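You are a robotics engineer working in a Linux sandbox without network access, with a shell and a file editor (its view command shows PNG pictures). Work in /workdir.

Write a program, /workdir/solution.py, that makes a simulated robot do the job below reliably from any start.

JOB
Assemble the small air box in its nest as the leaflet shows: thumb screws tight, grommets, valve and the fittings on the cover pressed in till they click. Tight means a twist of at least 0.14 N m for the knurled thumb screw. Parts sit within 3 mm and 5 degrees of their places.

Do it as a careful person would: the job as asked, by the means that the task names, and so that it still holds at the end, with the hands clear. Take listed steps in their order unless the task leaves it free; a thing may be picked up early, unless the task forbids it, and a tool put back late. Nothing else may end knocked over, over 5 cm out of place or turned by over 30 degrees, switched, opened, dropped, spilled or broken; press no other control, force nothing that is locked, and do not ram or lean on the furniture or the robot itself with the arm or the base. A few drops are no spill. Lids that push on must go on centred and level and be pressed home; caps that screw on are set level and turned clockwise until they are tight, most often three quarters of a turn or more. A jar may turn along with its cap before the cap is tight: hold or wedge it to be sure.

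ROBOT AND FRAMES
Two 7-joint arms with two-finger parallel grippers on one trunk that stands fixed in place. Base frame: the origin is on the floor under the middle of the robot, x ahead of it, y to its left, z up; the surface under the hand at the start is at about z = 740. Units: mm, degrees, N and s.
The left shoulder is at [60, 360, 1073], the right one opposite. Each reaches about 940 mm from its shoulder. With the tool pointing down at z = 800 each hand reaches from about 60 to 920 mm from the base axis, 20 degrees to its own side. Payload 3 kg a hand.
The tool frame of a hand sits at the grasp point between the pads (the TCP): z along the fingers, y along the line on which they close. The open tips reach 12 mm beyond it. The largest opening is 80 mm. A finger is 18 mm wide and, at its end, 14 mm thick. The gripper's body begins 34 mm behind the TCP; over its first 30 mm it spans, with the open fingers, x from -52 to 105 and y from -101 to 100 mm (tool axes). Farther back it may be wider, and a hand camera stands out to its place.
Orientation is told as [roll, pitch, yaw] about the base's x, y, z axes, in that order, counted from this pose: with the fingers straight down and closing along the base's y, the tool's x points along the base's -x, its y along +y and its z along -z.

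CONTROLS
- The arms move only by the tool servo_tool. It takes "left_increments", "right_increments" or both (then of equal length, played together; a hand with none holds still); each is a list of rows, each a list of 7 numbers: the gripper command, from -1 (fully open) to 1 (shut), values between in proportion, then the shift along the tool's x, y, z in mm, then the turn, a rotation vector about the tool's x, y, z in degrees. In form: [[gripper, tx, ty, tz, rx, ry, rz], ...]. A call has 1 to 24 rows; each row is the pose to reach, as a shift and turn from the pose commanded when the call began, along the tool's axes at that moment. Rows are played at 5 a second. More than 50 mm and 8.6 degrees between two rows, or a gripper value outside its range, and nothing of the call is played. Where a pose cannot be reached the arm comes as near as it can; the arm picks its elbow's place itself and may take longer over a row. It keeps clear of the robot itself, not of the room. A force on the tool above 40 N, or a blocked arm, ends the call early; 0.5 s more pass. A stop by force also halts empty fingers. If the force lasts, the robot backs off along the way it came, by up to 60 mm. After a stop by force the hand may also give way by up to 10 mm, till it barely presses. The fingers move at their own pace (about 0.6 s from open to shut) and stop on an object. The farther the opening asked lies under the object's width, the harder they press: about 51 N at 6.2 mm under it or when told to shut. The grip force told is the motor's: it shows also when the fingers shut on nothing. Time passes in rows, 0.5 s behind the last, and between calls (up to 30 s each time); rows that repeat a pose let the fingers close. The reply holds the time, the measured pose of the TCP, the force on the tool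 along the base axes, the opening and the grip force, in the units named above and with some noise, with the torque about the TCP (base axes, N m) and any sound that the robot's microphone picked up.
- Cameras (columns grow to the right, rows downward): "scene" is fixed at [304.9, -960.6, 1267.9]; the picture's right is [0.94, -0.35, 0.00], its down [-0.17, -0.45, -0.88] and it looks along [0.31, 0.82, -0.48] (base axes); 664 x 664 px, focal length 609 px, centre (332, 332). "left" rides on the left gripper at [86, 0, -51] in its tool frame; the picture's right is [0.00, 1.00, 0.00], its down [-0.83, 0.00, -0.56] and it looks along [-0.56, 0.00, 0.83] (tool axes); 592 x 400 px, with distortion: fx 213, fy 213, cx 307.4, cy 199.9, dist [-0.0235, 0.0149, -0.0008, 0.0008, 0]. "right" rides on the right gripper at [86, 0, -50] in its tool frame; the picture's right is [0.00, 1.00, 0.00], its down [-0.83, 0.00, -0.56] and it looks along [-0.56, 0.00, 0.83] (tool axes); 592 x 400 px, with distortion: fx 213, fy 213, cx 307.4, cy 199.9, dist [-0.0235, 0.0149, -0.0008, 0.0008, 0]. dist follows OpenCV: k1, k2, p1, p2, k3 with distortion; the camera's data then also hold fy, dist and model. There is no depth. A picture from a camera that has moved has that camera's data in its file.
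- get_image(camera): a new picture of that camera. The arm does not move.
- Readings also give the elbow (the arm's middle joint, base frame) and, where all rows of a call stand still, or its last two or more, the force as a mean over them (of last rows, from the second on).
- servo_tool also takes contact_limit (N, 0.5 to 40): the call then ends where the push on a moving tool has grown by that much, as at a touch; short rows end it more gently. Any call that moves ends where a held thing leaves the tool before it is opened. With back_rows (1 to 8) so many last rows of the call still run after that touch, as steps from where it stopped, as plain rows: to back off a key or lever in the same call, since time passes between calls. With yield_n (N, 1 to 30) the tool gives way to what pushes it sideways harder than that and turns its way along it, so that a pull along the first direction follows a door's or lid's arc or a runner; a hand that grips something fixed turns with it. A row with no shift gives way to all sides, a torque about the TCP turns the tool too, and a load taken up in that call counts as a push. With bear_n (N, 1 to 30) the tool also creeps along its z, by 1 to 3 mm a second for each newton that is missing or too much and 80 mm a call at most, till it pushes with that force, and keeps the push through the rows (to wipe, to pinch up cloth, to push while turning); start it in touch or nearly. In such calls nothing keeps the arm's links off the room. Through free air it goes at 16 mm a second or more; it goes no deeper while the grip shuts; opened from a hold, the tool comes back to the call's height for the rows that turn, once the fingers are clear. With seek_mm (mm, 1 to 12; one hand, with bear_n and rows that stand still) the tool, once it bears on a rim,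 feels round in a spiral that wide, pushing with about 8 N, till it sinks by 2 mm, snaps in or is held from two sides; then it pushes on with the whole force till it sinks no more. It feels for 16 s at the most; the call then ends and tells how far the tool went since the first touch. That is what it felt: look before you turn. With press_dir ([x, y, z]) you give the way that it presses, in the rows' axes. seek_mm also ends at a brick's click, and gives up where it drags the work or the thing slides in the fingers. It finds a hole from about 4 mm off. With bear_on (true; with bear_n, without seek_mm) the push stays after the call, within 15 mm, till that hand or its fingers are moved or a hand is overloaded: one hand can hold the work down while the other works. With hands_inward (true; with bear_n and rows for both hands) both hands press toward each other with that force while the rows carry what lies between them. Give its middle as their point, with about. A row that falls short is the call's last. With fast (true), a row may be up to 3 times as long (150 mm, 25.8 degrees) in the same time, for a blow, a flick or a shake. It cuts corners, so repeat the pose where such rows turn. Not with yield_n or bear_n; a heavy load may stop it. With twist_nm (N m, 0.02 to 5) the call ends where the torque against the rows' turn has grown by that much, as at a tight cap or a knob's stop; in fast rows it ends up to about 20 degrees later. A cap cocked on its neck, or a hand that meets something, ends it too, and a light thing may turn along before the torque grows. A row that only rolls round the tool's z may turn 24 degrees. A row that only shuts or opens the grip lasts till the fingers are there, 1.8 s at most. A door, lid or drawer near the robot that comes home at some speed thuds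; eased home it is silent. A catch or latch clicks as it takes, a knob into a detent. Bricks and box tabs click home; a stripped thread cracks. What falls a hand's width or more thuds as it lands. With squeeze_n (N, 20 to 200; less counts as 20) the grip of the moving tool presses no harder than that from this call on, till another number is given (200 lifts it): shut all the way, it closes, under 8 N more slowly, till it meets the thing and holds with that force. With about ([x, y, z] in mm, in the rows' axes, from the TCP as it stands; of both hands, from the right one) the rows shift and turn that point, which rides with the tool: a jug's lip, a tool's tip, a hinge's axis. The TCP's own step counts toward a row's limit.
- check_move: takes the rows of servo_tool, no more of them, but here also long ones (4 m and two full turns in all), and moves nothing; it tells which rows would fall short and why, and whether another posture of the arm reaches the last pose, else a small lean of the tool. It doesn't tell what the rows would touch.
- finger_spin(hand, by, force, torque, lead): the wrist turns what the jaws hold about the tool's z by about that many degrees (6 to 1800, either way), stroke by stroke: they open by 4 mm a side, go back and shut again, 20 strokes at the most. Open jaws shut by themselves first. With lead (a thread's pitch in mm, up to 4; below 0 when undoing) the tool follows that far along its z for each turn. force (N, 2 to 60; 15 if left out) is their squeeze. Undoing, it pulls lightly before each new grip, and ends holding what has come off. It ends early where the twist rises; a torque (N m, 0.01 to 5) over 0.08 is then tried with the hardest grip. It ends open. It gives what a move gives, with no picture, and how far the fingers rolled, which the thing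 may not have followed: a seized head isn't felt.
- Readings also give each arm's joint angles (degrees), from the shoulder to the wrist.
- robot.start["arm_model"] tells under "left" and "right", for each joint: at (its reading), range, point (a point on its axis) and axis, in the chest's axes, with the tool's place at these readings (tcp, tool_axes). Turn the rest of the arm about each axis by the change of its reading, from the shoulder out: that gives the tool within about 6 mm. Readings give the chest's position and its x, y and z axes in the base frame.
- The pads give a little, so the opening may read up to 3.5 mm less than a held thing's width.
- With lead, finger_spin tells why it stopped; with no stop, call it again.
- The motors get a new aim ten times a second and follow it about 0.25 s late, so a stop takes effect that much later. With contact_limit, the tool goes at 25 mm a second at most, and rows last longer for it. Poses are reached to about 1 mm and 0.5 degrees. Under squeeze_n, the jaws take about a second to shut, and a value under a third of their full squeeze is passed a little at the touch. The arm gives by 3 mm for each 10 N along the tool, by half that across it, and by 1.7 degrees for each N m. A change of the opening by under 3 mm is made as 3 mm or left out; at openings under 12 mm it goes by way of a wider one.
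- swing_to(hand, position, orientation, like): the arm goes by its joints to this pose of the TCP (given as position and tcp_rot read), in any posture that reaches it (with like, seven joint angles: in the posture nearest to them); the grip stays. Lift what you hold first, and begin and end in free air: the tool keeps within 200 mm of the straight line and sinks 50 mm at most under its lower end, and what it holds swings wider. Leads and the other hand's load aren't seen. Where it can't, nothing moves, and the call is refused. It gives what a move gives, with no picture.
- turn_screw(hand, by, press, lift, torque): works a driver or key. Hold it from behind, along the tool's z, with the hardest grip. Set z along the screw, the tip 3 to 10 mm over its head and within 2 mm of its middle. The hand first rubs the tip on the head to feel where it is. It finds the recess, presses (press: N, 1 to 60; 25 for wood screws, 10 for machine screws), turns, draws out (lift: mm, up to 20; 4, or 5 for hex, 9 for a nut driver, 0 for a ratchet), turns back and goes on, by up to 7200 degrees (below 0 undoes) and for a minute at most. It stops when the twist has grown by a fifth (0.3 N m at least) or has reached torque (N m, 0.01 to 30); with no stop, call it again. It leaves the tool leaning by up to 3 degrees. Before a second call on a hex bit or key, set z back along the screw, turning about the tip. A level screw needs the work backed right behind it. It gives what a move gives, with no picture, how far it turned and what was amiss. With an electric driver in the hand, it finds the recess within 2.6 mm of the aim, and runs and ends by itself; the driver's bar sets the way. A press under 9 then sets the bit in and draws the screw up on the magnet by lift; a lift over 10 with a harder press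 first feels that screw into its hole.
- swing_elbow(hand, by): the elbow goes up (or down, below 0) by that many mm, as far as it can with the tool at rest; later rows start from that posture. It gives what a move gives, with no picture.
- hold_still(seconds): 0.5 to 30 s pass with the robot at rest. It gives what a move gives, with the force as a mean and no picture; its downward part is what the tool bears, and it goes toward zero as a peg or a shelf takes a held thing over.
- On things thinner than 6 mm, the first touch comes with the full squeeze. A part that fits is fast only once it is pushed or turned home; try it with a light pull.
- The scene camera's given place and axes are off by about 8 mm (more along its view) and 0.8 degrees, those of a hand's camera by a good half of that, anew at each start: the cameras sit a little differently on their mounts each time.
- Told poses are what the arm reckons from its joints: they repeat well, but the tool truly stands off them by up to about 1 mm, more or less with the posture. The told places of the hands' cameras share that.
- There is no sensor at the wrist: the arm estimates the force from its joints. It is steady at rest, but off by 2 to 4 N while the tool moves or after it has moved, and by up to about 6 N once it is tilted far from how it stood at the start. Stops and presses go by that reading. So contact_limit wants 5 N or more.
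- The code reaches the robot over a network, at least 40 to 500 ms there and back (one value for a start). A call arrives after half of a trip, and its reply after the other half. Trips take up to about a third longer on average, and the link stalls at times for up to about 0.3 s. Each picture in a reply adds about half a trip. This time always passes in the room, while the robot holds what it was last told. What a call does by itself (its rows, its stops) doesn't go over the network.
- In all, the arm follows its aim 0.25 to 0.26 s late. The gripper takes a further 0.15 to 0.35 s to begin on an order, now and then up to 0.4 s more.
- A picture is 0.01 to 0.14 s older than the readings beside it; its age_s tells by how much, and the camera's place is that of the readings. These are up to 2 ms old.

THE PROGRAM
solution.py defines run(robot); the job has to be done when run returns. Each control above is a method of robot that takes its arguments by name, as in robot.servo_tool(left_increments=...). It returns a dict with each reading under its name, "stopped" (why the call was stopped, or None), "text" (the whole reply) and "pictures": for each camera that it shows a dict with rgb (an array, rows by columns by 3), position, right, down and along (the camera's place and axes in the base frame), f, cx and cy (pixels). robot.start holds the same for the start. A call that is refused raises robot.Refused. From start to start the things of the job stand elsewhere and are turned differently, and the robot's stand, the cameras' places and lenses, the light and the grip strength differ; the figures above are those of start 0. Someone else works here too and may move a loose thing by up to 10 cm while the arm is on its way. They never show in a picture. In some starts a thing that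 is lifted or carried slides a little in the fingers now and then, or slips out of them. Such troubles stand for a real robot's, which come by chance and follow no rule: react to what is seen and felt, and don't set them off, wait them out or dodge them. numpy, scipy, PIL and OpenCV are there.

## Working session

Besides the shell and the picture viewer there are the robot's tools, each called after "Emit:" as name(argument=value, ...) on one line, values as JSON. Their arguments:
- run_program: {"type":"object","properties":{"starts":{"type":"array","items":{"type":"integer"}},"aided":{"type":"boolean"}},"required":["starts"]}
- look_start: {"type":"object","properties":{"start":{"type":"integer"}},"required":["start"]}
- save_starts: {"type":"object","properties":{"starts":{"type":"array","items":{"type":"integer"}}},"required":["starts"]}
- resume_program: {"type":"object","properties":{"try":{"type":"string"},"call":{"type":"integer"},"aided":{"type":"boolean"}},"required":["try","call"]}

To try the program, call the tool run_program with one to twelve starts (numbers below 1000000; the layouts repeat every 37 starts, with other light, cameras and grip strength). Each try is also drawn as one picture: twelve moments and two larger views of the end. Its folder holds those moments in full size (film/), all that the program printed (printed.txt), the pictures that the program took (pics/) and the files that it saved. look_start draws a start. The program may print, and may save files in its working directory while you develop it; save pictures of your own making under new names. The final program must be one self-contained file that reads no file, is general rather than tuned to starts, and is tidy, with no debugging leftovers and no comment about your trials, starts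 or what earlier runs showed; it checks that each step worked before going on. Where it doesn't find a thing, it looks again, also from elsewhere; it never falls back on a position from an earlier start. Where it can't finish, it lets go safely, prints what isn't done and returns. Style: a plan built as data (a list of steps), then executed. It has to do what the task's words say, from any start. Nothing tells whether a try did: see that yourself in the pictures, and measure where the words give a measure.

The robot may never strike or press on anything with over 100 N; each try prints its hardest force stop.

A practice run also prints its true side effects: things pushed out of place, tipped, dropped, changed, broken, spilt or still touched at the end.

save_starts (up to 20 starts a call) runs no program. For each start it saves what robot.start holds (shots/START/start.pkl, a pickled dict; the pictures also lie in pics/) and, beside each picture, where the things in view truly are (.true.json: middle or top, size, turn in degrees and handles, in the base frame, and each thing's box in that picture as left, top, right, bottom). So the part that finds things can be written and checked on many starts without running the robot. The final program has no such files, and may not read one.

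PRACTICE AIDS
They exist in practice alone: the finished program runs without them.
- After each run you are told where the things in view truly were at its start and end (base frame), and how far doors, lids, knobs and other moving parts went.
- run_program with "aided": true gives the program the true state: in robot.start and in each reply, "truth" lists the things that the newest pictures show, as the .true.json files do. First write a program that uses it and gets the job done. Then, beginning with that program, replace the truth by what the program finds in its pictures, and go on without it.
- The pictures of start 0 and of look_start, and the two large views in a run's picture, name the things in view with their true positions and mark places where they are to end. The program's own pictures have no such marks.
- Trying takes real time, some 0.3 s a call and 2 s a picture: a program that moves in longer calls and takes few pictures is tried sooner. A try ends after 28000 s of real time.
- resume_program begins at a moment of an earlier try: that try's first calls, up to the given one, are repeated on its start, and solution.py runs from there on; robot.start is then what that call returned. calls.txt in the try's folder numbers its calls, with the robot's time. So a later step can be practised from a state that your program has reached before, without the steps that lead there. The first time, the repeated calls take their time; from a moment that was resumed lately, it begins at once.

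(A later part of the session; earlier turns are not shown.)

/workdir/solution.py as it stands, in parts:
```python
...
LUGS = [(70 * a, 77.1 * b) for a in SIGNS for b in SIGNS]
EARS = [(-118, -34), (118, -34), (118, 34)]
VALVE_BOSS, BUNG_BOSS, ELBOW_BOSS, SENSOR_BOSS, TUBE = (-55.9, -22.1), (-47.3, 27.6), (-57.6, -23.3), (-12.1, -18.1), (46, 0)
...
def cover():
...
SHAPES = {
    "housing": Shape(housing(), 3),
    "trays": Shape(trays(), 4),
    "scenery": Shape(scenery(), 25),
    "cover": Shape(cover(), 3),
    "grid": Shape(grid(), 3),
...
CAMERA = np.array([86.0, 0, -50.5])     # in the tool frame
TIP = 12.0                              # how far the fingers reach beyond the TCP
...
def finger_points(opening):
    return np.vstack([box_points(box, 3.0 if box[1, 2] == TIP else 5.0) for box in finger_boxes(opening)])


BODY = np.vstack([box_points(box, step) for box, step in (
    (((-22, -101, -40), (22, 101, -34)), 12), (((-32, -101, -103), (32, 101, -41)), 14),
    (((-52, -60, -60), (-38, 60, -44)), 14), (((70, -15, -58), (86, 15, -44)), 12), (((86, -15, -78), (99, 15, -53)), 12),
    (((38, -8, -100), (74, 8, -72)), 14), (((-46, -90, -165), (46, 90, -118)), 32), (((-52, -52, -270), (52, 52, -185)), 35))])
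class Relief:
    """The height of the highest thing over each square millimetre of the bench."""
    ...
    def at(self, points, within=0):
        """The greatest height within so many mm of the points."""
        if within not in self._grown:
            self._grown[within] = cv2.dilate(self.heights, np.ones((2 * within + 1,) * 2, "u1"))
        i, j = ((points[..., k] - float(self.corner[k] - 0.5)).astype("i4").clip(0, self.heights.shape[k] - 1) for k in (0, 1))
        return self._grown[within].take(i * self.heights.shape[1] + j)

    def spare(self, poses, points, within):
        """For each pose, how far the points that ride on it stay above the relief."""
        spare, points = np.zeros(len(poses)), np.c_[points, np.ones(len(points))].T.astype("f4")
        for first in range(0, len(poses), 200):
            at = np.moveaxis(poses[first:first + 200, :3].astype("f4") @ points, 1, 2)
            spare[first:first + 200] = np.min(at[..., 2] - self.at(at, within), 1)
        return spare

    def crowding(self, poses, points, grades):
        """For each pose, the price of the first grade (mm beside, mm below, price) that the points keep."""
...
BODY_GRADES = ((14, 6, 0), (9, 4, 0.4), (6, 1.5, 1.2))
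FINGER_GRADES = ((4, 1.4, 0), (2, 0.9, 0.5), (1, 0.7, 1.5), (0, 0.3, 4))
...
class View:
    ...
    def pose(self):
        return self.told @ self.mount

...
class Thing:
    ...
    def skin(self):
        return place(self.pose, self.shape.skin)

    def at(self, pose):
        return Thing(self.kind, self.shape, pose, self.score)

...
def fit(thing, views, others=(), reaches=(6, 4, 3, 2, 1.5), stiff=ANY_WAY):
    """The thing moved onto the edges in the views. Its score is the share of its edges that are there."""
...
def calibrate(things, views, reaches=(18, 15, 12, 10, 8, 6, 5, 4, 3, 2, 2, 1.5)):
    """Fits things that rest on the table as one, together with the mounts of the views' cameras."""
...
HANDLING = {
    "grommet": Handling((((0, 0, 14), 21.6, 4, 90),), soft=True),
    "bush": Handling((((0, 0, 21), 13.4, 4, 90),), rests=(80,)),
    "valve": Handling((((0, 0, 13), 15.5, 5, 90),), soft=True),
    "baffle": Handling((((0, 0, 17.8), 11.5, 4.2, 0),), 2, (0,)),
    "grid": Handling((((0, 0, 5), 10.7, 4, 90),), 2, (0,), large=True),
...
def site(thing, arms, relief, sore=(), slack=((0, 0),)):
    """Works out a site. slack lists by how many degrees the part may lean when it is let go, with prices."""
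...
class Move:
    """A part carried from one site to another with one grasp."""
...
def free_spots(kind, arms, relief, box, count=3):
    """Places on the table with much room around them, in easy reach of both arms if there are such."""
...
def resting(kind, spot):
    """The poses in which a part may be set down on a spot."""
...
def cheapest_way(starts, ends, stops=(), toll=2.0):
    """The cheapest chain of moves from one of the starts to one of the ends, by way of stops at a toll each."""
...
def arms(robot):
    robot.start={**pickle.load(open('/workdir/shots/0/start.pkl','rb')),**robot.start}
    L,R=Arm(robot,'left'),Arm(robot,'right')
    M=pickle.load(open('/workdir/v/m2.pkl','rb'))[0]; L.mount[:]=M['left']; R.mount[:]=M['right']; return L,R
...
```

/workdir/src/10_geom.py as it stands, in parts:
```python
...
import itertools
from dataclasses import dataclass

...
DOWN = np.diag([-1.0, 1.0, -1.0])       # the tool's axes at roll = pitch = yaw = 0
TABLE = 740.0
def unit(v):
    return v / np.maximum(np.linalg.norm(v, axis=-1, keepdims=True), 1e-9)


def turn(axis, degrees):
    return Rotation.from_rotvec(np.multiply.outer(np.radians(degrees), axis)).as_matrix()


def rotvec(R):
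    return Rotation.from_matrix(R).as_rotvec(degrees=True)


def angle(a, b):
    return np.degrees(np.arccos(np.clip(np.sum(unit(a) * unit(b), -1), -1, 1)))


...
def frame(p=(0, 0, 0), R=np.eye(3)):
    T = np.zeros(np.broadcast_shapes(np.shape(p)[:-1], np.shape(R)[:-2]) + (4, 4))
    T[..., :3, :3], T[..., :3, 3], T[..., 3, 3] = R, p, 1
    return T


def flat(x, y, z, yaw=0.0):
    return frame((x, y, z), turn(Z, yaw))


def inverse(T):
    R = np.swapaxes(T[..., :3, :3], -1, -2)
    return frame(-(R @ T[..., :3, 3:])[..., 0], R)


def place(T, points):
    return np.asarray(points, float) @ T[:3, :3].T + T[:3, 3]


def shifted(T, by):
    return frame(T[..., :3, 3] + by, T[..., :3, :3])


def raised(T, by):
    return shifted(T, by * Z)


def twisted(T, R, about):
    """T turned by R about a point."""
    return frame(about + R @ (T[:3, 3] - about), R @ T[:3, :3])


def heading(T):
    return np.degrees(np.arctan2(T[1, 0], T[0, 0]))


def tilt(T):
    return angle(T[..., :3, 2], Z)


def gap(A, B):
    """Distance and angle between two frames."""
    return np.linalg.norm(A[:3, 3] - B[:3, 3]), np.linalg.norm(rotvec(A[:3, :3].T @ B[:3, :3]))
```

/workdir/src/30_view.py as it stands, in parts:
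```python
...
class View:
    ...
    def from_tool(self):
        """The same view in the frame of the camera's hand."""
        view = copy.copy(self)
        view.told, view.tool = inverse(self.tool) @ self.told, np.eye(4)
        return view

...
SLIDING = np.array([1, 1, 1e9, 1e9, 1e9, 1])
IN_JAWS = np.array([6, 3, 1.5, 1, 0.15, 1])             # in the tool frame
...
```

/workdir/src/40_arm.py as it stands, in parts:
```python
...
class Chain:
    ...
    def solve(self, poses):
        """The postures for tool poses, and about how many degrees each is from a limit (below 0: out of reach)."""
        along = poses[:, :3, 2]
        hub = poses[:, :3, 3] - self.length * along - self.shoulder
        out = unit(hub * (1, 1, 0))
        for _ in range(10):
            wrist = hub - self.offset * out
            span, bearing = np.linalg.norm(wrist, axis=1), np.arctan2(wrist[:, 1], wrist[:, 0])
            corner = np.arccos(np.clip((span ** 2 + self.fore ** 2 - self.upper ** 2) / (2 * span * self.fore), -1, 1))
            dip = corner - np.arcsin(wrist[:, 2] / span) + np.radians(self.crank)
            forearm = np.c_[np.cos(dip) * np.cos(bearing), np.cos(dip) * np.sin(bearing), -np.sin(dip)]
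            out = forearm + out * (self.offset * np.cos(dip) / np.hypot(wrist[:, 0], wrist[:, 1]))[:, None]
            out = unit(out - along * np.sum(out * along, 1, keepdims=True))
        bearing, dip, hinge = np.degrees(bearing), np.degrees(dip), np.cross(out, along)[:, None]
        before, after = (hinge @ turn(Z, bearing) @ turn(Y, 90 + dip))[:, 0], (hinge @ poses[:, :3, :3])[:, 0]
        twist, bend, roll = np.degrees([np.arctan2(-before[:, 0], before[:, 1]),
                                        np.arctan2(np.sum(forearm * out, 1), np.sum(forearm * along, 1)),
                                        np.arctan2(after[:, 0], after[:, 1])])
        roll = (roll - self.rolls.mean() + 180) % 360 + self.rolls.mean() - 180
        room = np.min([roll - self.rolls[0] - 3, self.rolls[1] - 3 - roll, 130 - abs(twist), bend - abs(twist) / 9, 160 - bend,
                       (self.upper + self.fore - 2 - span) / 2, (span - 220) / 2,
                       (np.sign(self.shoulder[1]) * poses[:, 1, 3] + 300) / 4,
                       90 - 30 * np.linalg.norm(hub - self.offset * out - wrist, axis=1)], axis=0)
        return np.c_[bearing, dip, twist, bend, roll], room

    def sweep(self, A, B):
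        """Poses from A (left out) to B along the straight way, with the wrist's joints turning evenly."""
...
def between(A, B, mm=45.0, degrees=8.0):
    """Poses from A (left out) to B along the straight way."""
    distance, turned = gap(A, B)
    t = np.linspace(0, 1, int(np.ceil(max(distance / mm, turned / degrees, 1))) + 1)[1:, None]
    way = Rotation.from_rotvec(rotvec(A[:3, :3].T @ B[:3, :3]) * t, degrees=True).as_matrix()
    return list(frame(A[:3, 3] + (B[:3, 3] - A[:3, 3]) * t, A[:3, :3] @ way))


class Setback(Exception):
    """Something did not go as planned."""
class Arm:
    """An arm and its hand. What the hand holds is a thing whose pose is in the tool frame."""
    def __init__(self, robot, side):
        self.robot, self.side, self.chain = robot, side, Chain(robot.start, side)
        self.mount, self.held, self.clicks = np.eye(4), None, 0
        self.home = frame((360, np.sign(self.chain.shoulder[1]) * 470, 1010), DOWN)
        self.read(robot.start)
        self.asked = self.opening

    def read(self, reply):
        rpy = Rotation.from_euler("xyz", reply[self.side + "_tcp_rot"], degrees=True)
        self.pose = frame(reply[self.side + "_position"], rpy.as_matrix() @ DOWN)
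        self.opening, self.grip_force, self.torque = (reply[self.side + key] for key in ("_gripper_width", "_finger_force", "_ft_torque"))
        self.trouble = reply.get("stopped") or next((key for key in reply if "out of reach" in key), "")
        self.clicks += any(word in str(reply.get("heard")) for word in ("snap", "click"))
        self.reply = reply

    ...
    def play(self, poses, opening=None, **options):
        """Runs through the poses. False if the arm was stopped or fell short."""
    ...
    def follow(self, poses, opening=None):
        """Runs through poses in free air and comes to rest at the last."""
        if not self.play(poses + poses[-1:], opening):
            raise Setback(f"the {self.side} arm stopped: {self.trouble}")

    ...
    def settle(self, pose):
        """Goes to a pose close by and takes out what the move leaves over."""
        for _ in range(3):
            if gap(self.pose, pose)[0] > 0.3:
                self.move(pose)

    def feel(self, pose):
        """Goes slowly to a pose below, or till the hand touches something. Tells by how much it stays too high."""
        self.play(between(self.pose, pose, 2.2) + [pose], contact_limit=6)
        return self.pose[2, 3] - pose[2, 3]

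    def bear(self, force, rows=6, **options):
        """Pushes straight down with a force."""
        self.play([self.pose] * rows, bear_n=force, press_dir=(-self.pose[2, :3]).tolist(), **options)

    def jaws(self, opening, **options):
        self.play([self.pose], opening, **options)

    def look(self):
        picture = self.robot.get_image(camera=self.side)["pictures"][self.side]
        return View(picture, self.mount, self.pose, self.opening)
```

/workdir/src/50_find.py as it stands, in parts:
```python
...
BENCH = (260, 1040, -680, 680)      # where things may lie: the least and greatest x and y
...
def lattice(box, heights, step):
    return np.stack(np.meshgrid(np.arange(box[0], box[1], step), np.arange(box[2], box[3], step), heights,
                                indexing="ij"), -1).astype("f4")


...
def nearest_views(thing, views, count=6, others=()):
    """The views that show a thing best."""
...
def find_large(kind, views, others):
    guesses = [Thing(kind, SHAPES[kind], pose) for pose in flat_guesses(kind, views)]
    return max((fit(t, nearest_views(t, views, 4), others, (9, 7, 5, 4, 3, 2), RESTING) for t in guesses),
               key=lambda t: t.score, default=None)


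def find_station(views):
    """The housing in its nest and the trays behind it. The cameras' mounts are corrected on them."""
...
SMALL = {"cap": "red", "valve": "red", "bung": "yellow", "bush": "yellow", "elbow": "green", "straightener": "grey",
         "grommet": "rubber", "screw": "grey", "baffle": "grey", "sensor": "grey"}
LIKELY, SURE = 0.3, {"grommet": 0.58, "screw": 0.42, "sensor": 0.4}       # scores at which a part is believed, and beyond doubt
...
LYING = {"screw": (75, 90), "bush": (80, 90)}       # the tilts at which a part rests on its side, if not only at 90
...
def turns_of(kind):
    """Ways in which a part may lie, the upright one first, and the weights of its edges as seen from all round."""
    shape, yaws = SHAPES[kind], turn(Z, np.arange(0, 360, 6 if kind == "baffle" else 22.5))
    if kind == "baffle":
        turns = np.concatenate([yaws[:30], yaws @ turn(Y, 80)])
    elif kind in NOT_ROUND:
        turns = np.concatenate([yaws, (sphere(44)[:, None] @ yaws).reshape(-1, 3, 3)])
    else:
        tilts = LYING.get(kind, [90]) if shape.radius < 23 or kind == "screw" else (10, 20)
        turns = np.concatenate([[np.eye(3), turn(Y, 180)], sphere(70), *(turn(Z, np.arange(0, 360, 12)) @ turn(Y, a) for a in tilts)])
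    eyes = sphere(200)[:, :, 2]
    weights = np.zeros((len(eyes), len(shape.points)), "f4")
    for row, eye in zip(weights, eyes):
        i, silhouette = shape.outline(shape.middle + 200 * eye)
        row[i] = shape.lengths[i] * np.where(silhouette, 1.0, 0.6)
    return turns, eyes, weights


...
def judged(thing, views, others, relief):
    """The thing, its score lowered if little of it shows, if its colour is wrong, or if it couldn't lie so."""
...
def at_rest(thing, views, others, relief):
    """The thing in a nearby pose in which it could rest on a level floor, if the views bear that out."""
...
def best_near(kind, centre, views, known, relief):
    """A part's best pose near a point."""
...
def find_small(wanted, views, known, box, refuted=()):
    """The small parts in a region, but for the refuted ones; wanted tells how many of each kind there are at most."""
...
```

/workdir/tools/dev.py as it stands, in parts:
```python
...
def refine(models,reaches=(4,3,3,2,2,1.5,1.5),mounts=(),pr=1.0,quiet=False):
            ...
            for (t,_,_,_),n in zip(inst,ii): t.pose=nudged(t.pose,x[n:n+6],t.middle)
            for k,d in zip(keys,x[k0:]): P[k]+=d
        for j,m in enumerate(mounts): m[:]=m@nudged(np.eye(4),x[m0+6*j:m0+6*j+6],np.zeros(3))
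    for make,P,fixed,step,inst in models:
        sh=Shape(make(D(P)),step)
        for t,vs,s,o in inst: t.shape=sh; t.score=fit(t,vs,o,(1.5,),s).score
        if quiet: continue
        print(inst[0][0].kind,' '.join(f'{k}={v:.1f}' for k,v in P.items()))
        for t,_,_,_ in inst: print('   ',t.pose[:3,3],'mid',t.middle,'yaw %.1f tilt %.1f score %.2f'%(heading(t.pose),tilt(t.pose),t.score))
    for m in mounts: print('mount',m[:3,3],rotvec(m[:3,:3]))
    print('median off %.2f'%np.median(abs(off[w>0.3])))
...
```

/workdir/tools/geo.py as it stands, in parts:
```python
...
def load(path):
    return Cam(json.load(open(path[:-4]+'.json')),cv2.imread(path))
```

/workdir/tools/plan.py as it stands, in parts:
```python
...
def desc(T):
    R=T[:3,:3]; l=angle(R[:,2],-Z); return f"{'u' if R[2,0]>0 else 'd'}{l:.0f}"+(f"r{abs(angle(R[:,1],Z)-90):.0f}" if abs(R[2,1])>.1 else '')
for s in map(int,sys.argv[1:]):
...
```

```bash
cd /workdir && python3 - <<'E'
f='src/50_find.py'; s=open(f).read()
s=s.replace('''        tilts = LYING.get(kind, [90]) if shape.radius < 23 or kind == "screw" else (10, 20)
''','''        tilts = (10, 20) if kind in ("cap", "straightener") else LYING.get(kind, [90])
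''')
open(f,'w').write(s)
E
cat > src/65_bench.py <<'E'

# ------------------------------------------------------------------ the bench

OPTICS = np.array([(0, 1, 0), (-0.83, 0, -0.56), (-0.56, 0, 0.83)])     # a hand camera's right, down and along
SIGHT = turn(Y, -20) @ Z        # the middle of what it sees beyond the fingers
HAND = np.vstack([BODY[::3], finger_points(80)[::9], finger_points(12)[::9]])
HEADROOM = 66                   # hands and loads travel this far over the table at least, clear of anything not yet seen
FIXED = ("housing", "trays", "scenery")


def viewpoint(eye, yaw, lean):
    R = turn(Z, yaw) @ turn(Y, lean) @ DOWN
    return frame(eye - R @ CAMERA, R)


def around(point, reach):
    """The part of the bench within reach of a point."""
    return (max(point[0] - reach, BENCH[0]), min(point[0] + reach, BENCH[1]),
            max(point[1] - reach, BENCH[2]), min(point[1] + reach, BENCH[3]))


class Bench:
    """What is known of the things on the bench, and the means to get about among them and to look at them."""

    def __init__(self, robot, wanted):
        self.arms, self.wanted = [Arm(robot, side) for side in ("left", "right")], wanted
        self.things, self.fitted, self.refuted, self.last_seen = [], [], [], {}

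    def the(self, kind):
        return next(t for t in self.things if t.kind == kind)

    def loose(self, kind=None):
        return [t for t in self.things if t.kind not in FIXED and t not in self.fitted and kind in (None, t.kind)]

    def missing(self, kind):
        return self.wanted[kind] - sum(t.kind == kind for t in self.things)

    def beside(self, thing):
        return [t for t in self.things if t is not thing and np.linalg.norm(t.middle - thing.middle) < t.shape.radius + thing.shape.radius + 50]

    def relief(self, *without):
        return Relief(t for t in self.things if t not in without)

    def nearer_arm(self, point):
        return self.arms[int(point[1] < self.the("housing").pose[1, 3])]

    @staticmethod
    def clear(poses, points, relief):
        lowest = np.min(poses[:, 2, :3] @ points.T, 1) + poses[:, 2, 3]
        return (relief.spare(poses, points, 24) > 12) & (lowest > TABLE + HEADROOM)

    def go(self, arm, goal, opening=None):
        """Up, across at the lowest safe height, and down."""
        points, relief = np.vstack([HAND, arm.held.skin[::5]]) if arm.held else HAND, self.relief()
        detour = frame((450, (arm.pose[1, 3] + goal[1, 3]) / 2, 0), DOWN)
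        for via, height in itertools.product(([], [detour]), np.arange(TABLE + HEADROOM, 1100, 15)):
            corners = [raised(T, max(height - T[2, 3], 0)) for T in (arm.pose, *via, goal)]
            across = corners[:1] + [T for pair in itertools.pairwise(corners) for T in arm.chain.sweep(*pair)]
            if self.clear(np.array(across), points, relief).all() and arm.chain.solve(np.array(across))[1][1:].min() > -1:
                if corners[0][2, 3] > arm.pose[2, 3]:
                    arm.move(corners[0])
                arm.follow(across[1:] + (corners[-1:] + between(corners[-1], goal, 30) if height > goal[2, 3] else []), opening)
                return
        raise Setback(f"no way for the {arm.side} hand")

    def park(self, arm):
        if gap(arm.pose, arm.home)[0] > 20:
            self.go(arm, arm.home, 80)

    def travel(self, arm, goal, opening=None):
        """One arm works at a time: the other makes way first."""
        self.park(self.arms[arm is self.arms[0]])
        self.go(arm, goal, opening)

    def look_round(self, arm, points, distances, count, relief):
        """So many pictures that show the points well and from different sides."""
        cells = np.unique(np.round((points - points.mean(0))[:, :2] / (0.45 * distances[0])), axis=0, return_inverse=True)[1].ravel()
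        aims = np.array([points[cells == k].mean(0) for k in range(cells.max() + 1)])
        R = (turn(Z, np.arange(0, 360, 30))[:, None] @ turn(Y, np.array([-25, -8, 10])) @ DOWN).reshape(-1, 3, 3)
        tools = np.concatenate([frame(aims[:, None] - R @ (CAMERA + d * SIGHT), R).reshape(-1, 4, 4) for d in distances])
        tools = tools[(arm.chain.solve(tools)[1] > 8) & self.clear(tools, HAND, self.relief())]
        postures, points = arm.chain.solve(np.concatenate([tools, [arm.pose]]))[0], points.astype("f4")
        rays = points - (tools[:, None, :3, :3] @ CAMERA + tools[:, None, :3, 3]).astype("f4")
        right, down, along = np.moveaxis(rays @ (tools[:, :3, :3] @ OPTICS.T).astype("f4"), -1, 0)
        shown = (abs(right) < 1.05 * along) & (down > -0.8 * along) & (down < 0.22 * along)
        for share in (0.03, 0.06, 0.1, 0.15, 0.21, 0.28, 0.4):
            shown &= relief.at(points - share * rays) < points[:, 2] - share * rays[..., 2]
        worth, rays = shown * np.minimum(distances[0] / np.linalg.norm(rays, axis=-1), 1) ** 2, unit(rays)
        gains, chosen = worth / (1 + abs(postures[:-1] - postures[-1]).max(1, keepdims=True) / 500).astype("f4"), []
        while len(chosen) < count and gains.any():
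            chosen.append(np.argmax(gains.sum(1)))
            gains *= 1 - worth[chosen[-1]] * (0.3 + 0.7 * np.sum(rays * rays[chosen[-1]], -1).clip(0) ** 6)
            gains[chosen[-1]] = 0
        views, here = [], -1
        while chosen:
            here = min(chosen, key=lambda c: max(gap(arm.pose, tools[c])[0] / 5, *abs(postures[c] - postures[here])))
            chosen.remove(here)
            self.travel(arm, tools[here], 80)
            views.append(arm.look())
        return views

    def look_over(self, box, distance, count, arms):
        """Pictures of a region, each arm taking the part on its side."""
        relief, points = self.relief(), lattice(box, [8], distance / 6).reshape(-1, 3).astype(float)
        points = points[Relief([self.the("scenery")]).at(points, 10) == TABLE]
        points[:, 2] += relief.at(points)
        shares = [points[[len(arms) == 1 or self.nearer_arm(p) is arm for p in points]] for arm in arms]
        return [view for arm, share in zip(arms, shares) if len(share)
                for view in self.look_round(arm, share, (distance, 1.3 * distance), round(count * len(share) / len(points)), relief)]

    def survey(self):
        """Finds the nest, corrects the cameras on it, and finds the parts."""
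        views, right = [], self.arms[1]
        for spread in (110, 260):
            for x, y in ((450, -spread), (580, -spread), (580, spread), (450, spread)):
                self.travel(right, viewpoint((x, y, TABLE + 220), 0, 15), 80)
                views.append(right.look())
            station = find_station(views)
            if station[0].score > 0.2:
                break
        else:
            raise Setback("the housing is not to be seen")
        self.things = station + [Thing("scenery", SHAPES["scenery"], station[0].pose)]
        x, y = station[0].pose[:2, 3]
        box = (x - 290, x + 380, y - 590, y + 500)
        views += self.look_over(box, 225, 40, self.arms[::-1])
        calibrate(station, [v for v in views if np.linalg.norm(station[1].skin[::9] - v.eye, axis=1).min() < 270
                            or np.linalg.norm(station[0].middle - v.eye) < 270])
        self.the("scenery").pose = station[0].pose
        self.take_stock(views, box)

    def take_stock(self, views, box):
        """Looks in pictures of a region for the parts that are missing."""
        for kind in (k for k in LARGE if k in self.wanted and self.missing(k)):
            thing = find_large(kind, views, self.things)
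            if thing and thing.score > LIKELY:
                self.things.append(thing)
        self.things += find_small({k: self.missing(k) for k in self.wanted if k in SMALL}, views, self.things, box, self.refuted)

    def measured(self, thing, views):
        """A loose thing as new pictures show it."""
        others = self.beside(thing)
        views = nearest_views(thing, views, 4, others)
        if thing.kind in LARGE:
            return fit(thing, views, others, (9, 6, 4, 3, 2, 1.5))
        relief = self.relief(thing)
        again = judged(fit(thing, views, others), views, others, relief)
        return max(at_rest(again, views, others, relief), best_near(thing.kind, thing.skin.mean(0), views, others, relief),
                   key=lambda t: t.score)

    def forget(self, thing):
        self.things.remove(thing)
        self.last_seen[thing.kind] = thing.middle

    def examine(self, arm, thing):
        """Has a close look at a loose thing, and at what stands beside it."""
        distances = (150, 190, 240) if thing.shape.radius > 50 else (125, 155, 195, 250)
        views = self.look_round(arm, thing.skin[::len(thing.skin) // 30], distances, 3, self.relief(thing))
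        for other in self.beside(thing):
            if other.kind != "scenery" and other not in self.fitted and nearest_views(other, views):
                self.refit(other, views)
        seen = self.measured(thing, views)
        if seen.score < LIKELY:
            self.forget(thing)
            self.refuted.append(thing)
            raise Setback(f"the {thing.kind} is not where it was thought to be")
        thing.pose, thing.score = seen.pose, seen.score

    def refit(self, thing, views):
        """Corrects a thing's pose a little. What is fitted to the housing goes along with it."""
        seen = fit(thing, views, self.beside(thing), (4, 3, 2, 1.5), SLIDING, thing)
        if seen.score > LIKELY and gap(seen.pose, thing.pose)[0] < 4:
            motion = seen.pose @ inverse(thing.pose)
            for moved in [self.the("housing"), *self.fitted] if thing.kind == "housing" or thing in self.fitted else [thing]:
                moved.pose = motion @ moved.pose
        return seen.score

    def search(self, kind):
        """Looks for a part, first where one was last seen and then all over the bench, patch by patch."""
        origin = self.the("housing").middle
        last = self.last_seen.get(kind, origin)
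        patches = sorted((origin + (x, y, 0) for x in (-180, 40, 260) for y in range(-520, 521, 260)), key=lambda p: np.linalg.norm(p - last))
        for middle in [last] * (kind in self.last_seen) + patches:
            box = around(middle, 150)
            views = self.look_over(box, 175, 8, [self.nearer_arm(middle)])
            for thing in (t for t in self.loose() if np.all(abs(t.middle - middle)[:2] < 140)):
                if self.measured(thing, views).score < LIKELY:
                    self.forget(thing)
            self.take_stock(views, box)
            if self.loose(kind):
                return
        self.refuted.clear()
        raise Setback(f"no {kind} is to be seen")
E
cat > src/70_job.py <<'E'

# -------------------------------------------------------------------- the job

@dataclass(frozen=True, eq=False)
class Seat:
    """Where a part goes, in the frame of its base. Heights count from there."""
    kind: str
    base: str
    pose: np.ndarray
    entry: float            # the height at which the part meets the rim of its place
    let_go: float           # the height at which the jaws may open
    push: float = 0         # the force with which it is pushed home
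    clicks: bool = False


class Job(Bench):
    """Picks parts up and fits them."""

    def __init__(self, robot, wanted):
        super().__init__(robot, wanted)
        self.sore, self.filled = [], {}

    def seated(self, seat, above=0.0):
        return Thing(seat.kind, SHAPES[seat.kind], raised(self.the(seat.base).pose @ seat.pose, above))

    def stops(self, kind, relief, arms, choice=None):
        """Sites on the bare table where a part can be set down."""
        x, y = self.the("housing").pose[:2, 3]
        return [site(thing, arms, relief, self.sore, LEANING, choice)
                for spot in free_spots(kind, self.arms, relief, (x - 240, x + 100, y - 450, y + 450), 2) for thing in resting(kind, spot)]

    def way(self, thing, seat):
        """The moves that take a part to its seat, or out of the way if it has none."""
        relief = self.relief()
        start = [site(thing, self.arms, relief, self.sore)]
        if not seat:
            return cheapest_way(start, self.stops(thing.kind, relief, self.arms))
        end = [site(self.seated(seat, seat.let_go), self.arms, relief, self.sore)]
        way = cheapest_way(start, end)
        return way if way and way[0].price < 5 else cheapest_way(start, end, self.stops(thing.kind, relief, self.arms))

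    def choose(self, seat):
        """The part that is easiest to take to a seat, and an arm for it."""
        if not self.loose(seat.kind):
            self.search(seat.kind)
        relief = self.relief()
        end = site(self.seated(seat, seat.let_go), self.arms, relief)
        moves = [Move(site(thing, self.arms, relief, self.sore), end) for thing in self.loose(seat.kind)]
        move = min(moves, key=lambda m: min(m.price, m.start.prices.min() + 6, 99) - 3 * m.start.thing.score)
        return move.start.thing, self.arms[move.arm] if move.price < np.inf else self.nearer_arm(move.start.thing.middle)

    def take(self, move):
        """Grips a part and lifts it."""
        arm, thing, handling = self.arms[move.arm], move.start.thing, HANDLING[move.start.thing.kind]
        self.travel(arm, raised(move.take, 35), move.opening)
        seen = fit(thing, [arm.look()], self.beside(thing), (5, 3, 2, 1.5), SLIDING, thing)
        if seen.score < 0.15:
            raise Setback(f"the {thing.kind} has moved")
        tool = shifted(move.take, 0.6 * (seen.middle - thing.middle))
        self.sore.append(tool)
        arm.settle(raised(tool, 28))
        if arm.feel(tool) > 2:
            raise Setback(f"the hand met something on its way to the {thing.kind}")
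        arm.jaws(move.width - 3.5 if handling.soft else 0, squeeze_n=handling.squeeze)
        if not -4.5 < arm.opening - move.width < 2.5:
            arm.jaws(move.opening)
            raise Setback(f"the jaws did not close on the {thing.kind} as planned")
        self.things.remove(thing)
        arm.held, arm.width = thing.at(shifted(inverse(move.grasp), (tool - arm.pose)[2, 3] * arm.pose[2, :3])), move.width
        arm.move(raised(arm.pose, 35), speed=70)
        self.check_load(arm, arm.look())
        self.sore.pop()
        return arm

    def check_load(self, arm, view):
        """Measures how the held part lies between the jaws."""
        held, view = arm.held, view.from_tool()
        slides = [held.pose] + [shifted(held.pose, d * way) for d in (-3, 3, 7) for way in (Z, -arm.pose[2, :3])] \
            + [twisted(held.pose, turn(Y, a), 7 * Z) for a in (-14, 14)]
        fits = [fit(held.at(T), [view], (), (4, 3, 2, 1.5), IN_JAWS, held.at(T)) for T in slides]
        best = max(fits, key=lambda t: t.score * (1.2 if t is fits[0] else 1))
        if best.score > 0.2:
            arm.held = best
        elif arm.grip_force < 3 or arm.opening < arm.width - 5:
            raise Setback(f"the {held.kind} is not in the hand")

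    def grasp(self, arm):
        """The grasp that a hand has, as the only choice."""
        return inverse(arm.held.pose)[None], np.array([arm.width]), np.zeros(1)

    def release(self, arm, opening):
        thing, arm.held = arm.held.at(arm.pose @ arm.held.pose), None
        self.things.append(thing)
        arm.jaws(opening)
        arm.move(raised(arm.pose, 25), speed=70)
        return thing

    def set_down(self, arm, end=None):
        """Sets the held part on the table: at a planned site if that will do, else at the easiest."""
        relief, choice = self.relief(), self.grasp(arm)
        sites = [site(end.thing, [arm], relief, self.sore, LEANING, choice)] if end else []
        if not sites or sites[0].prices.min() > 8:
            sites += self.stops(arm.held.kind, relief, [arm], choice)
        best = min(sites, key=lambda s: s.prices.min(), default=None)
        if not best or best.prices.min() == np.inf:
            raise Setback(f"there is no place for the {arm.held.kind}")
        self.travel(arm, raised(best.tools[0, 0], 14))
        arm.feel(raised(best.tools[0, 0], -2))
        return self.release(arm, best.openings[0, 0])

    def insert(self, arm, seat):
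        """Puts the held part into its place and lets it go."""
        base, hover = self.the(seat.base), seat.entry + 14
        target = site(self.seated(seat, seat.let_go), [arm], self.relief(), self.sore, choice=self.grasp(arm))
        if target.prices.min() == np.inf:
            raise Setback(f"the {seat.kind} can't be fitted with this grasp")
        home = inverse(base.pose) @ raised(target.tools[0, 0], -seat.let_go) @ arm.held.pose

        def tool(above):
            return raised(base.pose @ home @ inverse(arm.held.pose), above)

        self.travel(arm, tool(hover))
        for _ in range(3):
            for _ in range(3):
                view = arm.look()
                self.check_load(arm, view)
                if seat.kind not in LARGE:
                    self.refit(base, [view])
                miss = gap(arm.pose, tool(hover))
                arm.settle(tool(hover))
                if miss[0] < 1.5 and miss[1] < 2:
                    break
            arm.feel(tool(seat.let_go - 1.5))
            if arm.pose[2, 3] > tool(seat.entry - 2.5)[2, 3] or seat.clicks and arm.pose[2, 3] > tool(seat.let_go + 1)[2, 3]:
                arm.bear(20 if seat.clicks else 10, 3, seek_mm=3)
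            if arm.pose[2, 3] < tool(seat.entry - (0.5 if seat.clicks else 2))[2, 3]:
                return self.release(arm, target.openings[0, 0])
            arm.move(tool(hover), speed=70)
        self.sore.append(tool(seat.let_go))
        raise Setback(f"the {seat.kind} does not go in")

    def upright(self, arm, point, opening, *without):
        """The best pose with the tool straight down at a point."""
        tools, relief = frame(point, turn(Z, np.arange(0, 360, 15)) @ DOWN), self.relief(*without)
        postures, room = arm.chain.solve(np.concatenate([tools, [arm.pose]]))
        prices = relief.crowding(tools, BODY, BODY_GRADES) + relief.crowding(tools, finger_points(opening), FINGER_GRADES) \
            + abs(postures[:-1] - postures[-1]).max(1) / 300 + 5 * (1 - room[:-1] / 40).clip(0) ** 2
        return tools[np.argmin(prices)]

    def press(self, arm, thing, seat, clicks):
        """Pushes a part home with the shut fingertips, harder and harder till it has clicked."""
        top = place(self.seated(seat).pose, (0, 0, thing.shape.skin[:, 2].max()))
        tool = self.upright(arm, top + TIP * Z, 0, thing)
        self.travel(arm, raised(tool, seat.entry + 5), 0)
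        arm.feel(raised(tool, -4))
        if arm.pose[2, 3] - tool[2, 3] > -3:
            arm.bear(seat.push, 8)
        for pace in (1, 2.5, 4.5) if seat.clicks else ():
            if arm.clicks == clicks or arm.pose[2, 3] - tool[2, 3] > 3:
                arm.bear(15)
                arm.play([raised(arm.pose, -depth) for depth in np.arange(pace, 16, pace)])
                arm.bear(8)
        high = arm.pose[2, 3] - tool[2, 3]
        arm.move(raised(tool, 25), speed=70)
        if abs(high) > (3.5 if arm.clicks > clicks else 2.4):
            raise Setback(f"the {seat.kind} does not sit as deep as it should")

    def check_seat(self, arm, thing, seat):
        """Looks whether a part lies as it should on its base."""
        views = self.look_round(arm, thing.skin[::len(thing.skin) // 30], (140, 180, 230), 3, self.relief(thing))
        self.refit(self.the(seat.base), views)
        seen = fit(thing, views, self.beside(thing))
        thing.pose = seen.pose
        symmetry = HANDLING[seat.kind].symmetry
        misses = [gap(seen.pose, self.seated(seat).pose @ flat(0, 0, 0, k * 360 / symmetry)) for k in range(symmetry)]
        distance, turned = min(misses, key=lambda miss: miss[1])
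        if seen.score < 0.2 or distance > 2 or turned > (1.5 if thing.shape.radius > 50 else 3):
            raise Setback(f"the {seat.kind} lies {distance:.1f} mm and {turned:.1f} degrees off its place")

    def clear_off(self, thing):
        """Sets aside what lies on a large part."""
        outline = cv2.convexHull(thing.skin[:, :2].astype("f4"))
        for rider in (t for t in self.loose() if t.kind in SMALL):
            if max(cv2.pointPolygonTest(outline, tuple(p[:2]), True) for p in rider.skin[::5]) > 1:
                self.examine(self.nearer_arm(rider.middle), rider)
                self.carry(rider, None)

    def carry(self, thing, seat):
        """Takes a part to its seat, by way of the table if one grasp won't do. Gives the arm and the part."""
        for _ in range(5):
            way = self.way(thing, seat)
            if not way:
                raise Setback(f"there is no way to grip the {thing.kind}")
            arm = self.arms[way[0].arm]
            if seat and len(way) == 1:
                if seat.kind in LARGE:      # it will hide its base, so that is looked at first
                    self.travel(arm, raised(way[0].give, 60), 80)
                    self.refit(self.the(seat.base), [arm.look()])
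                return arm, self.insert(self.take(way[0]), seat)
            thing = self.set_down(self.take(way[0]), way[0].end)
            self.examine(self.arms[way[len(way) > 1].arm], thing)
            if not seat:
                return arm, thing
        raise Setback(f"the {thing.kind} does not come to lie as needed")

    def fit_part(self, seat):
        thing, arm = self.choose(seat)
        self.examine(arm, thing)
        if thing.kind in LARGE:
            self.clear_off(thing)
        clicks = {arm: arm.clicks for arm in self.arms}
        arm, thing = self.carry(thing, seat)
        if seat.push:
            self.press(arm, thing, seat, clicks[arm])
            thing.pose = raised(thing.pose, self.seated(seat).pose[2, 3] - thing.pose[2, 3])
        if HANDLING[seat.kind].symmetry <= 2:
            self.check_seat(arm, thing, seat)
        self.fitted.append(thing)
        self.filled[seat] = thing, arm

    def over_screw(self, seat):
        """Brings the open jaws round the head of a screw."""
        (screw, arm), cover = self.filled[seat], self.the("cover")
        head = inverse(cover.pose) @ self.upright(arm, place(screw.pose, (0, 0, 43.5)), 32, screw)
        self.travel(arm, raised(cover.pose @ head, 30), 32)
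        self.refit(cover, [arm.look()])
        arm.settle(raised(cover.pose @ head, 18))
        if arm.feel(cover.pose @ head) > 3:
            raise Setback("the hand met something on its way to a screw")
        return arm

    def run_down(self, seat):
        """Spins a screw in till it bears on the cover."""
        arm, screw = self.over_screw(seat), self.filled[seat][0]
        for _ in range(4):
            arm.read(arm.robot.finger_spin(hand=arm.side, by=1800, force=15, torque=0.18, lead=0.8))
            if "twist" in arm.trouble:
                break
        else:
            raise Setback("a screw does not draw tight")
        arm.jaws(32)
        screw.pose = self.seated(seat, -5.5).pose

    def tighten(self, seat):
        """Gives a screw a last turn with the hardest grip."""
        arm = self.over_screw(seat)
        for _ in range(6):
            start = arm.pose
            arm.jaws(0, squeeze_n=200)
            arm.play([start @ flat(0, 0, 0, a) for a in range(3, 46, 3)], twist_nm=0.3)
            tight = bool(arm.trouble)
            if tight:
                arm.play([arm.pose @ flat(0, 0, 0, a) for a in (3, 6, 9, 9)])
            twist = -np.mean([arm.jaws(0) or arm.torque[2] for _ in range(4)])
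            arm.jaws(32)
            twist += np.mean([arm.jaws(32) or arm.torque[2] for _ in range(4)])
            print("   twist", round(twist, 3), tight)
            arm.move(start)
            if tight:
                return
        raise Setback("a screw does not get tight")

    def recover(self):
        """After a setback: hands up, and what they hold back on the table."""
        for arm in self.arms:
            if arm.held:
                try:
                    arm.play(between(arm.pose, raised(arm.pose, 20), 14))
                    self.check_load(arm, arm.look())
                    self.set_down(arm)
                except Setback:
                    if arm.held:
                        self.last_seen[arm.held.kind], arm.held = place(arm.pose, arm.held.middle), None
                        self.refuted.clear()
            if arm.pose[2, 3] < TABLE + 160:
                arm.play(between(arm.pose, raised(arm.pose, 30), 14))
E
cat > src/80_run.py <<'E'

# ------------------------------------------------------------------- the plan

GROMMETS = [Seat("grommet", "housing", flat(*ear, 17), 7.8, 3, 30, True) for ear in EARS]
BUSHES = [Seat("bush", "housing", flat(*ear, 18.5), 16.9, 7, 12) for ear in EARS]
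SCREWS = [Seat("screw", "cover", flat(*LUGS[k], -0.6), 10.6, 1) for k in (0, 3, 1, 2)]

PLAN = [
    *((Job.fit_part, seat) for seat in GROMMETS + BUSHES),
    (Job.fit_part, Seat("baffle", "housing", flat(-18, 0, 11), 22.3, 1)),
    (Job.fit_part, Seat("valve", "housing", flat(*VALVE_BOSS, 12), 7.3, 1, 30, True)),
    (Job.fit_part, Seat("grid", "housing", flat(0, 0, 33.7), 28.3, 1)),
    (Job.fit_part, Seat("filter", "housing", flat(0, 0, 44), 18, 1)),
    (Job.fit_part, Seat("cover", "housing", flat(0, 0, 63.1), 4.5, 0.5)),
    *((action, seat) for seat in SCREWS for action in (Job.fit_part, Job.run_down)),
    *((Job.tighten, seat) for seat in SCREWS),
    (Job.fit_part, Seat("bung", "cover", flat(*BUNG_BOSS, 24), 7.5, 2, 30, True)),
    (Job.fit_part, Seat("elbow", "cover", flat(*ELBOW_BOSS, 24, 180), 7.5, 2, 30, True)),
    (Job.fit_part, Seat("sensor", "cover", flat(*SENSOR_BOSS, 25.1, -90), 6.6, 2, 30, True)),
    (Job.fit_part, Seat("straightener", "cover", flat(*TUBE, 43.9), 13.7, 2, 8)),
    (Job.fit_part, Seat("cap", "cover", flat(*TUBE, 48.1), 9.5, 2, 30, True)),
]
ATTEMPTS = 8


def attempt(job, action, *arguments):
    """Carries out a step, anew after each setback. False if it can't be done."""
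    for _ in range(ATTEMPTS):
        try:
            action(job, *arguments)
            return True
        except (Setback, job.arms[0].robot.Refused) as setback:
            print(f"{action.__name__}: {setback}")
            job.recover()
    return False


def run(robot):
    job = Job(robot, Counter(seat.kind for action, seat in PLAN if action is Job.fit_part))
    to_do = list(PLAN)
    if attempt(job, Job.survey):
        while to_do and attempt(job, *to_do[0]):
            to_do.pop(0)
    for arm in job.arms:
        attempt(job, Job.park, arm)
    print("Not done: " + ", ".join(f"{action.__name__} ({seat.kind})" for action, seat in to_do) if to_do else "The air box is assembled.")
E
sed -i 's/^from dataclasses import dataclass/from collections import Counter\nfrom dataclasses import dataclass/' src/10_geom.py
sed -i 's/self.mount, self.held, self.clicks = np.eye(4), None, 0/self.mount, self.held, self.width, self.clicks = np.eye(4), None, 0.0, 0/' src/40_arm.py
cat > exp/debug.py <<'E'

# ======================= development only =======================
import pickle,time,os,resource,sys
np.set_printoptions(precision=1,suppress=True,linewidth=200)
LOG=open('log.txt','w'); ST=dict(call=0,job=None,views=[],step=-1)
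def log(*a):
    j=ST['job']; t=max(x.reply['t'] for x in j.arms) if j else 0
    print(f'[{ST["call"]} {t:.0f}s]',*a,file=LOG,flush=True)
class Counting:
    def __init__(s,r): s.r=r; s.start=r.start; s.Refused=r.Refused
    def __getattr__(s,n):
        def f(**k):
            ST['call']+=1; r=getattr(s.r,n)(**k)
            if r.get('heard'): log('     heard',r['heard'])
            if r.get('stopped') and 'changed by as much' not in r['stopped']: log('     stopped:',r['stopped'][:200])
            for key in r:
                if 'out of reach' in key: log('     ',key,r[key])
            return r
        return f
def loc(p): return place(inverse(ST['job'].the('housing').pose),p)
def dT(T):
    R=T[:3,:3]; l=angle(R[:,2],-Z); return f"{'u' if R[2,0]>0 else 'd'}{l:.0f}"+(f"r{abs(angle(R[:,1],Z)-90):.0f}" if abs(R[2,1])>.1 else '')+f"y{heading(T@frame(R=DOWN)):.0f}"
def dt(t): return f'{t.kind}{t.middle} t{tilt(t.pose):.0f} s{t.score:.2f}'
def wrap(cls,name,before=None,after=None):
    f=getattr(cls,name)
    @functools.wraps(f)
    def g(*a,**k):
        c=before(*a,**k) if before else None
        r=f(*a,**k)
        if after: after(c,r,*a,**k)
        return r
    setattr(cls,name,g)
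def _look(c,v,arm):
    j=ST['job']; v.call=ST['call']
    ST['views'].append(dict(call=ST['call'],side=arm.side,tool=arm.pose,opening=arm.opening,mount=arm.mount.copy(),who=sys._getframe(2).f_code.co_name,
        things=[(t.kind,t.pose.astype('f4')) for t in j.things],held=arm.held and (arm.held.kind,arm.held.pose)))
    with open('looks.pkl','ab') as f: pickle.dump(ST['views'].pop(),f)
wrap(Arm,'look',after=_look)
wrap(Arm,'feel',after=lambda c,r,arm,T:log(f'    feel {r:.1f} z{arm.pose[2,3]:.1f} xy{(arm.pose-T)[:2,3]}','touch' if arm.trouble else ''))
wrap(Arm,'bear',lambda arm,*a,**k:arm.pose,lambda c,r,arm,*a,**k:log(f'    bear{a}{k or ""} d{(arm.pose-c)[:3,3]} z{arm.pose[2,3]:.1f} F{arm.force}'))
wrap(Arm,'read',after=lambda c,r,arm,rep:(setattr(arm,'force',np.array(rep[arm.side+'_force'])),'fingers rolled' in rep and log('    spin',rep['fingers rolled'],f'z{arm.pose[2,3]:.1f}')))
wrap(Bench,'take_stock',lambda j,*a:list(j.things),lambda c,r,j,v,box:log(f'  stock({len(v)} views):',*[dt(t) for t in j.things if t not in c],'| missing',[k for k in j.wanted if j.missing(k)]))
wrap(Bench,'search',lambda j,k:log('  search',k,j.last_seen.get(k)))
wrap(Bench,'measured',after=lambda c,r,j,t,v:log('  measured',dt(r),'local',loc(r.middle),'moved %.1f %.0f'%(np.linalg.norm(r.middle-t.middle),angle(r.pose[:3,2],t.pose[:3,2])),f'(was s{t.score:.2f})'))
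wrap(Bench,'refit',lambda j,t,v:t.pose,lambda c,r,j,t,v:t.kind in('housing','cover') and log(f'    refit {t.kind} {(t.pose-c)[:3,3]} {heading(t.pose)-heading(c):.1f} s{r:.2f} n{len(v)}'))
wrap(Job,'way',after=lambda c,r,j,t,s:log('  way',r and ' > '.join(f'{"LR"[m.arm]} w{m.width:.0f}/{m.opening:.0f} {dT(m.take)}-{dT(m.give)} t{tilt(m.end.thing.pose):.0f} ({m.price:.1f})' for m in r)))
wrap(Job,'check_load',lambda j,arm,v:arm.held,lambda c,r,j,arm,v:log(f'    load {arm.held.middle-c.middle} {rotvec(arm.held.pose[:3,:3]@c.pose[:3,:3].T)}',f's{arm.held.score:.2f}' if arm.held is not c else 'NOFIT',f'w{arm.opening} gf{arm.grip_force}'))
wrap(Job,'press',lambda j,arm,t,s,c:log('  press, top at %.1f'%(j.seated(s).pose[2,3]+t.shape.skin[:,2].max()+TIP)))
wrap(Job,'insert',lambda j,arm,s:log('  insert'))
wrap(Job,'set_down',lambda j,*a:log('  set_down'))
wrap(Job,'release',after=lambda c,r,j,*a:log('  released at',loc(r.pose[:3,3]),'tilt %.1f'%tilt(r.pose)))
wrap(Job,'check_seat',after=lambda c,r,j,arm,t,s:log('  seat ok',(inverse(j.seated(s).pose)@t.pose)[:3,3],'tilt %.1f yaw %.1f'%(tilt(t.pose),heading(inverse(j.seated(s).pose)@t.pose))))
_print=print
def print(*a,**k):
    if 'file' not in k: log('!!',*a)
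    _print(*a,**k)
def state(j):
    seats=[s for _,s in PLAN]; ix=j.things.index
    return dict(things=[(t.kind,t.pose,t.score) for t in j.things],fitted=[ix(t) for t in j.fitted],filled=[(seats.index(s),ix(t),j.arms.index(a)) for s,(t,a) in j.filled.items()],mounts=[a.mount for a in j.arms],sore=j.sore,last=j.last_seen,call=ST['call'],start=ST['start'])
def restore(j,d):
    j.things=[Thing(k,SHAPES[k],T,s) for k,T,s in d['things']]; j.fitted=[j.things[i] for i in d['fitted']]; j.filled={PLAN[s][1]:(j.things[t],j.arms[a]) for s,t,a in d['filled']}; j.last_seen=d['last']
    for a,m in zip(j.arms,d['mounts']): a.mount[:]=m
def run(robot):
    d=RESUME and pickle.load(open(f'/workdir/runs/{RESUME[0]}/state{RESUME[1]}.pkl','rb'))
    if d: robot.start={**d['start'],**robot.start}; ST['call']=d['call']
    ST['start']={k:v for k,v in robot.start.items() if k not in('pictures','truth')}
    if d and 'left_position' not in robot.start: print('no pose')
    job=Job(Counting(robot),Counter(seat.kind for action,seat in PLAN if action is Job.fit_part)); ST['job']=job
    if d: restore(job,d)
    ok=d or attempt(job,Job.survey); log('mounts',*[(a.mount[:3,3],rotvec(a.mount[:3,:3])) for a in job.arms])
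    for n,(action,seat) in enumerate(PLAN):
        if not ok or n>=STOP: break
        if d and n<RESUME[1]: continue
        job.arms[0].play([job.arms[0].pose]); pickle.dump(state(job),open(f'state{n}.pkl','wb')); log(f'STEP {n} {action.__name__} {seat.kind} cpu {time.process_time():.0f}')
        ok=attempt(job,action,seat)
    for arm in job.arms: attempt(job,Job.park,arm)
    print('DONE' if ok else f'FAILED at {n-1}',f't={job.arms[1].reply["t"]:.0f} cpu={time.process_time():.0f} mem={resource.getrusage(0).ru_maxrss/1e3:.0f}')
E
cat > mk.sh <<'E'
#!/bin/bash
# mk.sh [STOP [RUN STEP]] builds a logging solution.py; mk.sh final builds the plain one
cd /workdir
if [ "$1" = final ]; then cat src/[1-8]*.py > solution.py; else
cat src/[1-8]*.py exp/debug.py > solution.py; echo "STOP=${1:-99}" >> solution.py
if [ -n "$2" ]; then r=$(basename runs/$2*); echo "RESUME=('$r',$3)" >> solution.py; python3 -c "import pickle;print('$r call',pickle.load(open('runs/$r/state$3.pkl','rb'))['call'])"; else echo "RESUME=None" >> solution.py; fi; fi
python3 -c "import solution" && python3 -m pyflakes solution.py 2>/dev/null | head
E
./mk.sh 8
```

```text
(no output)
```

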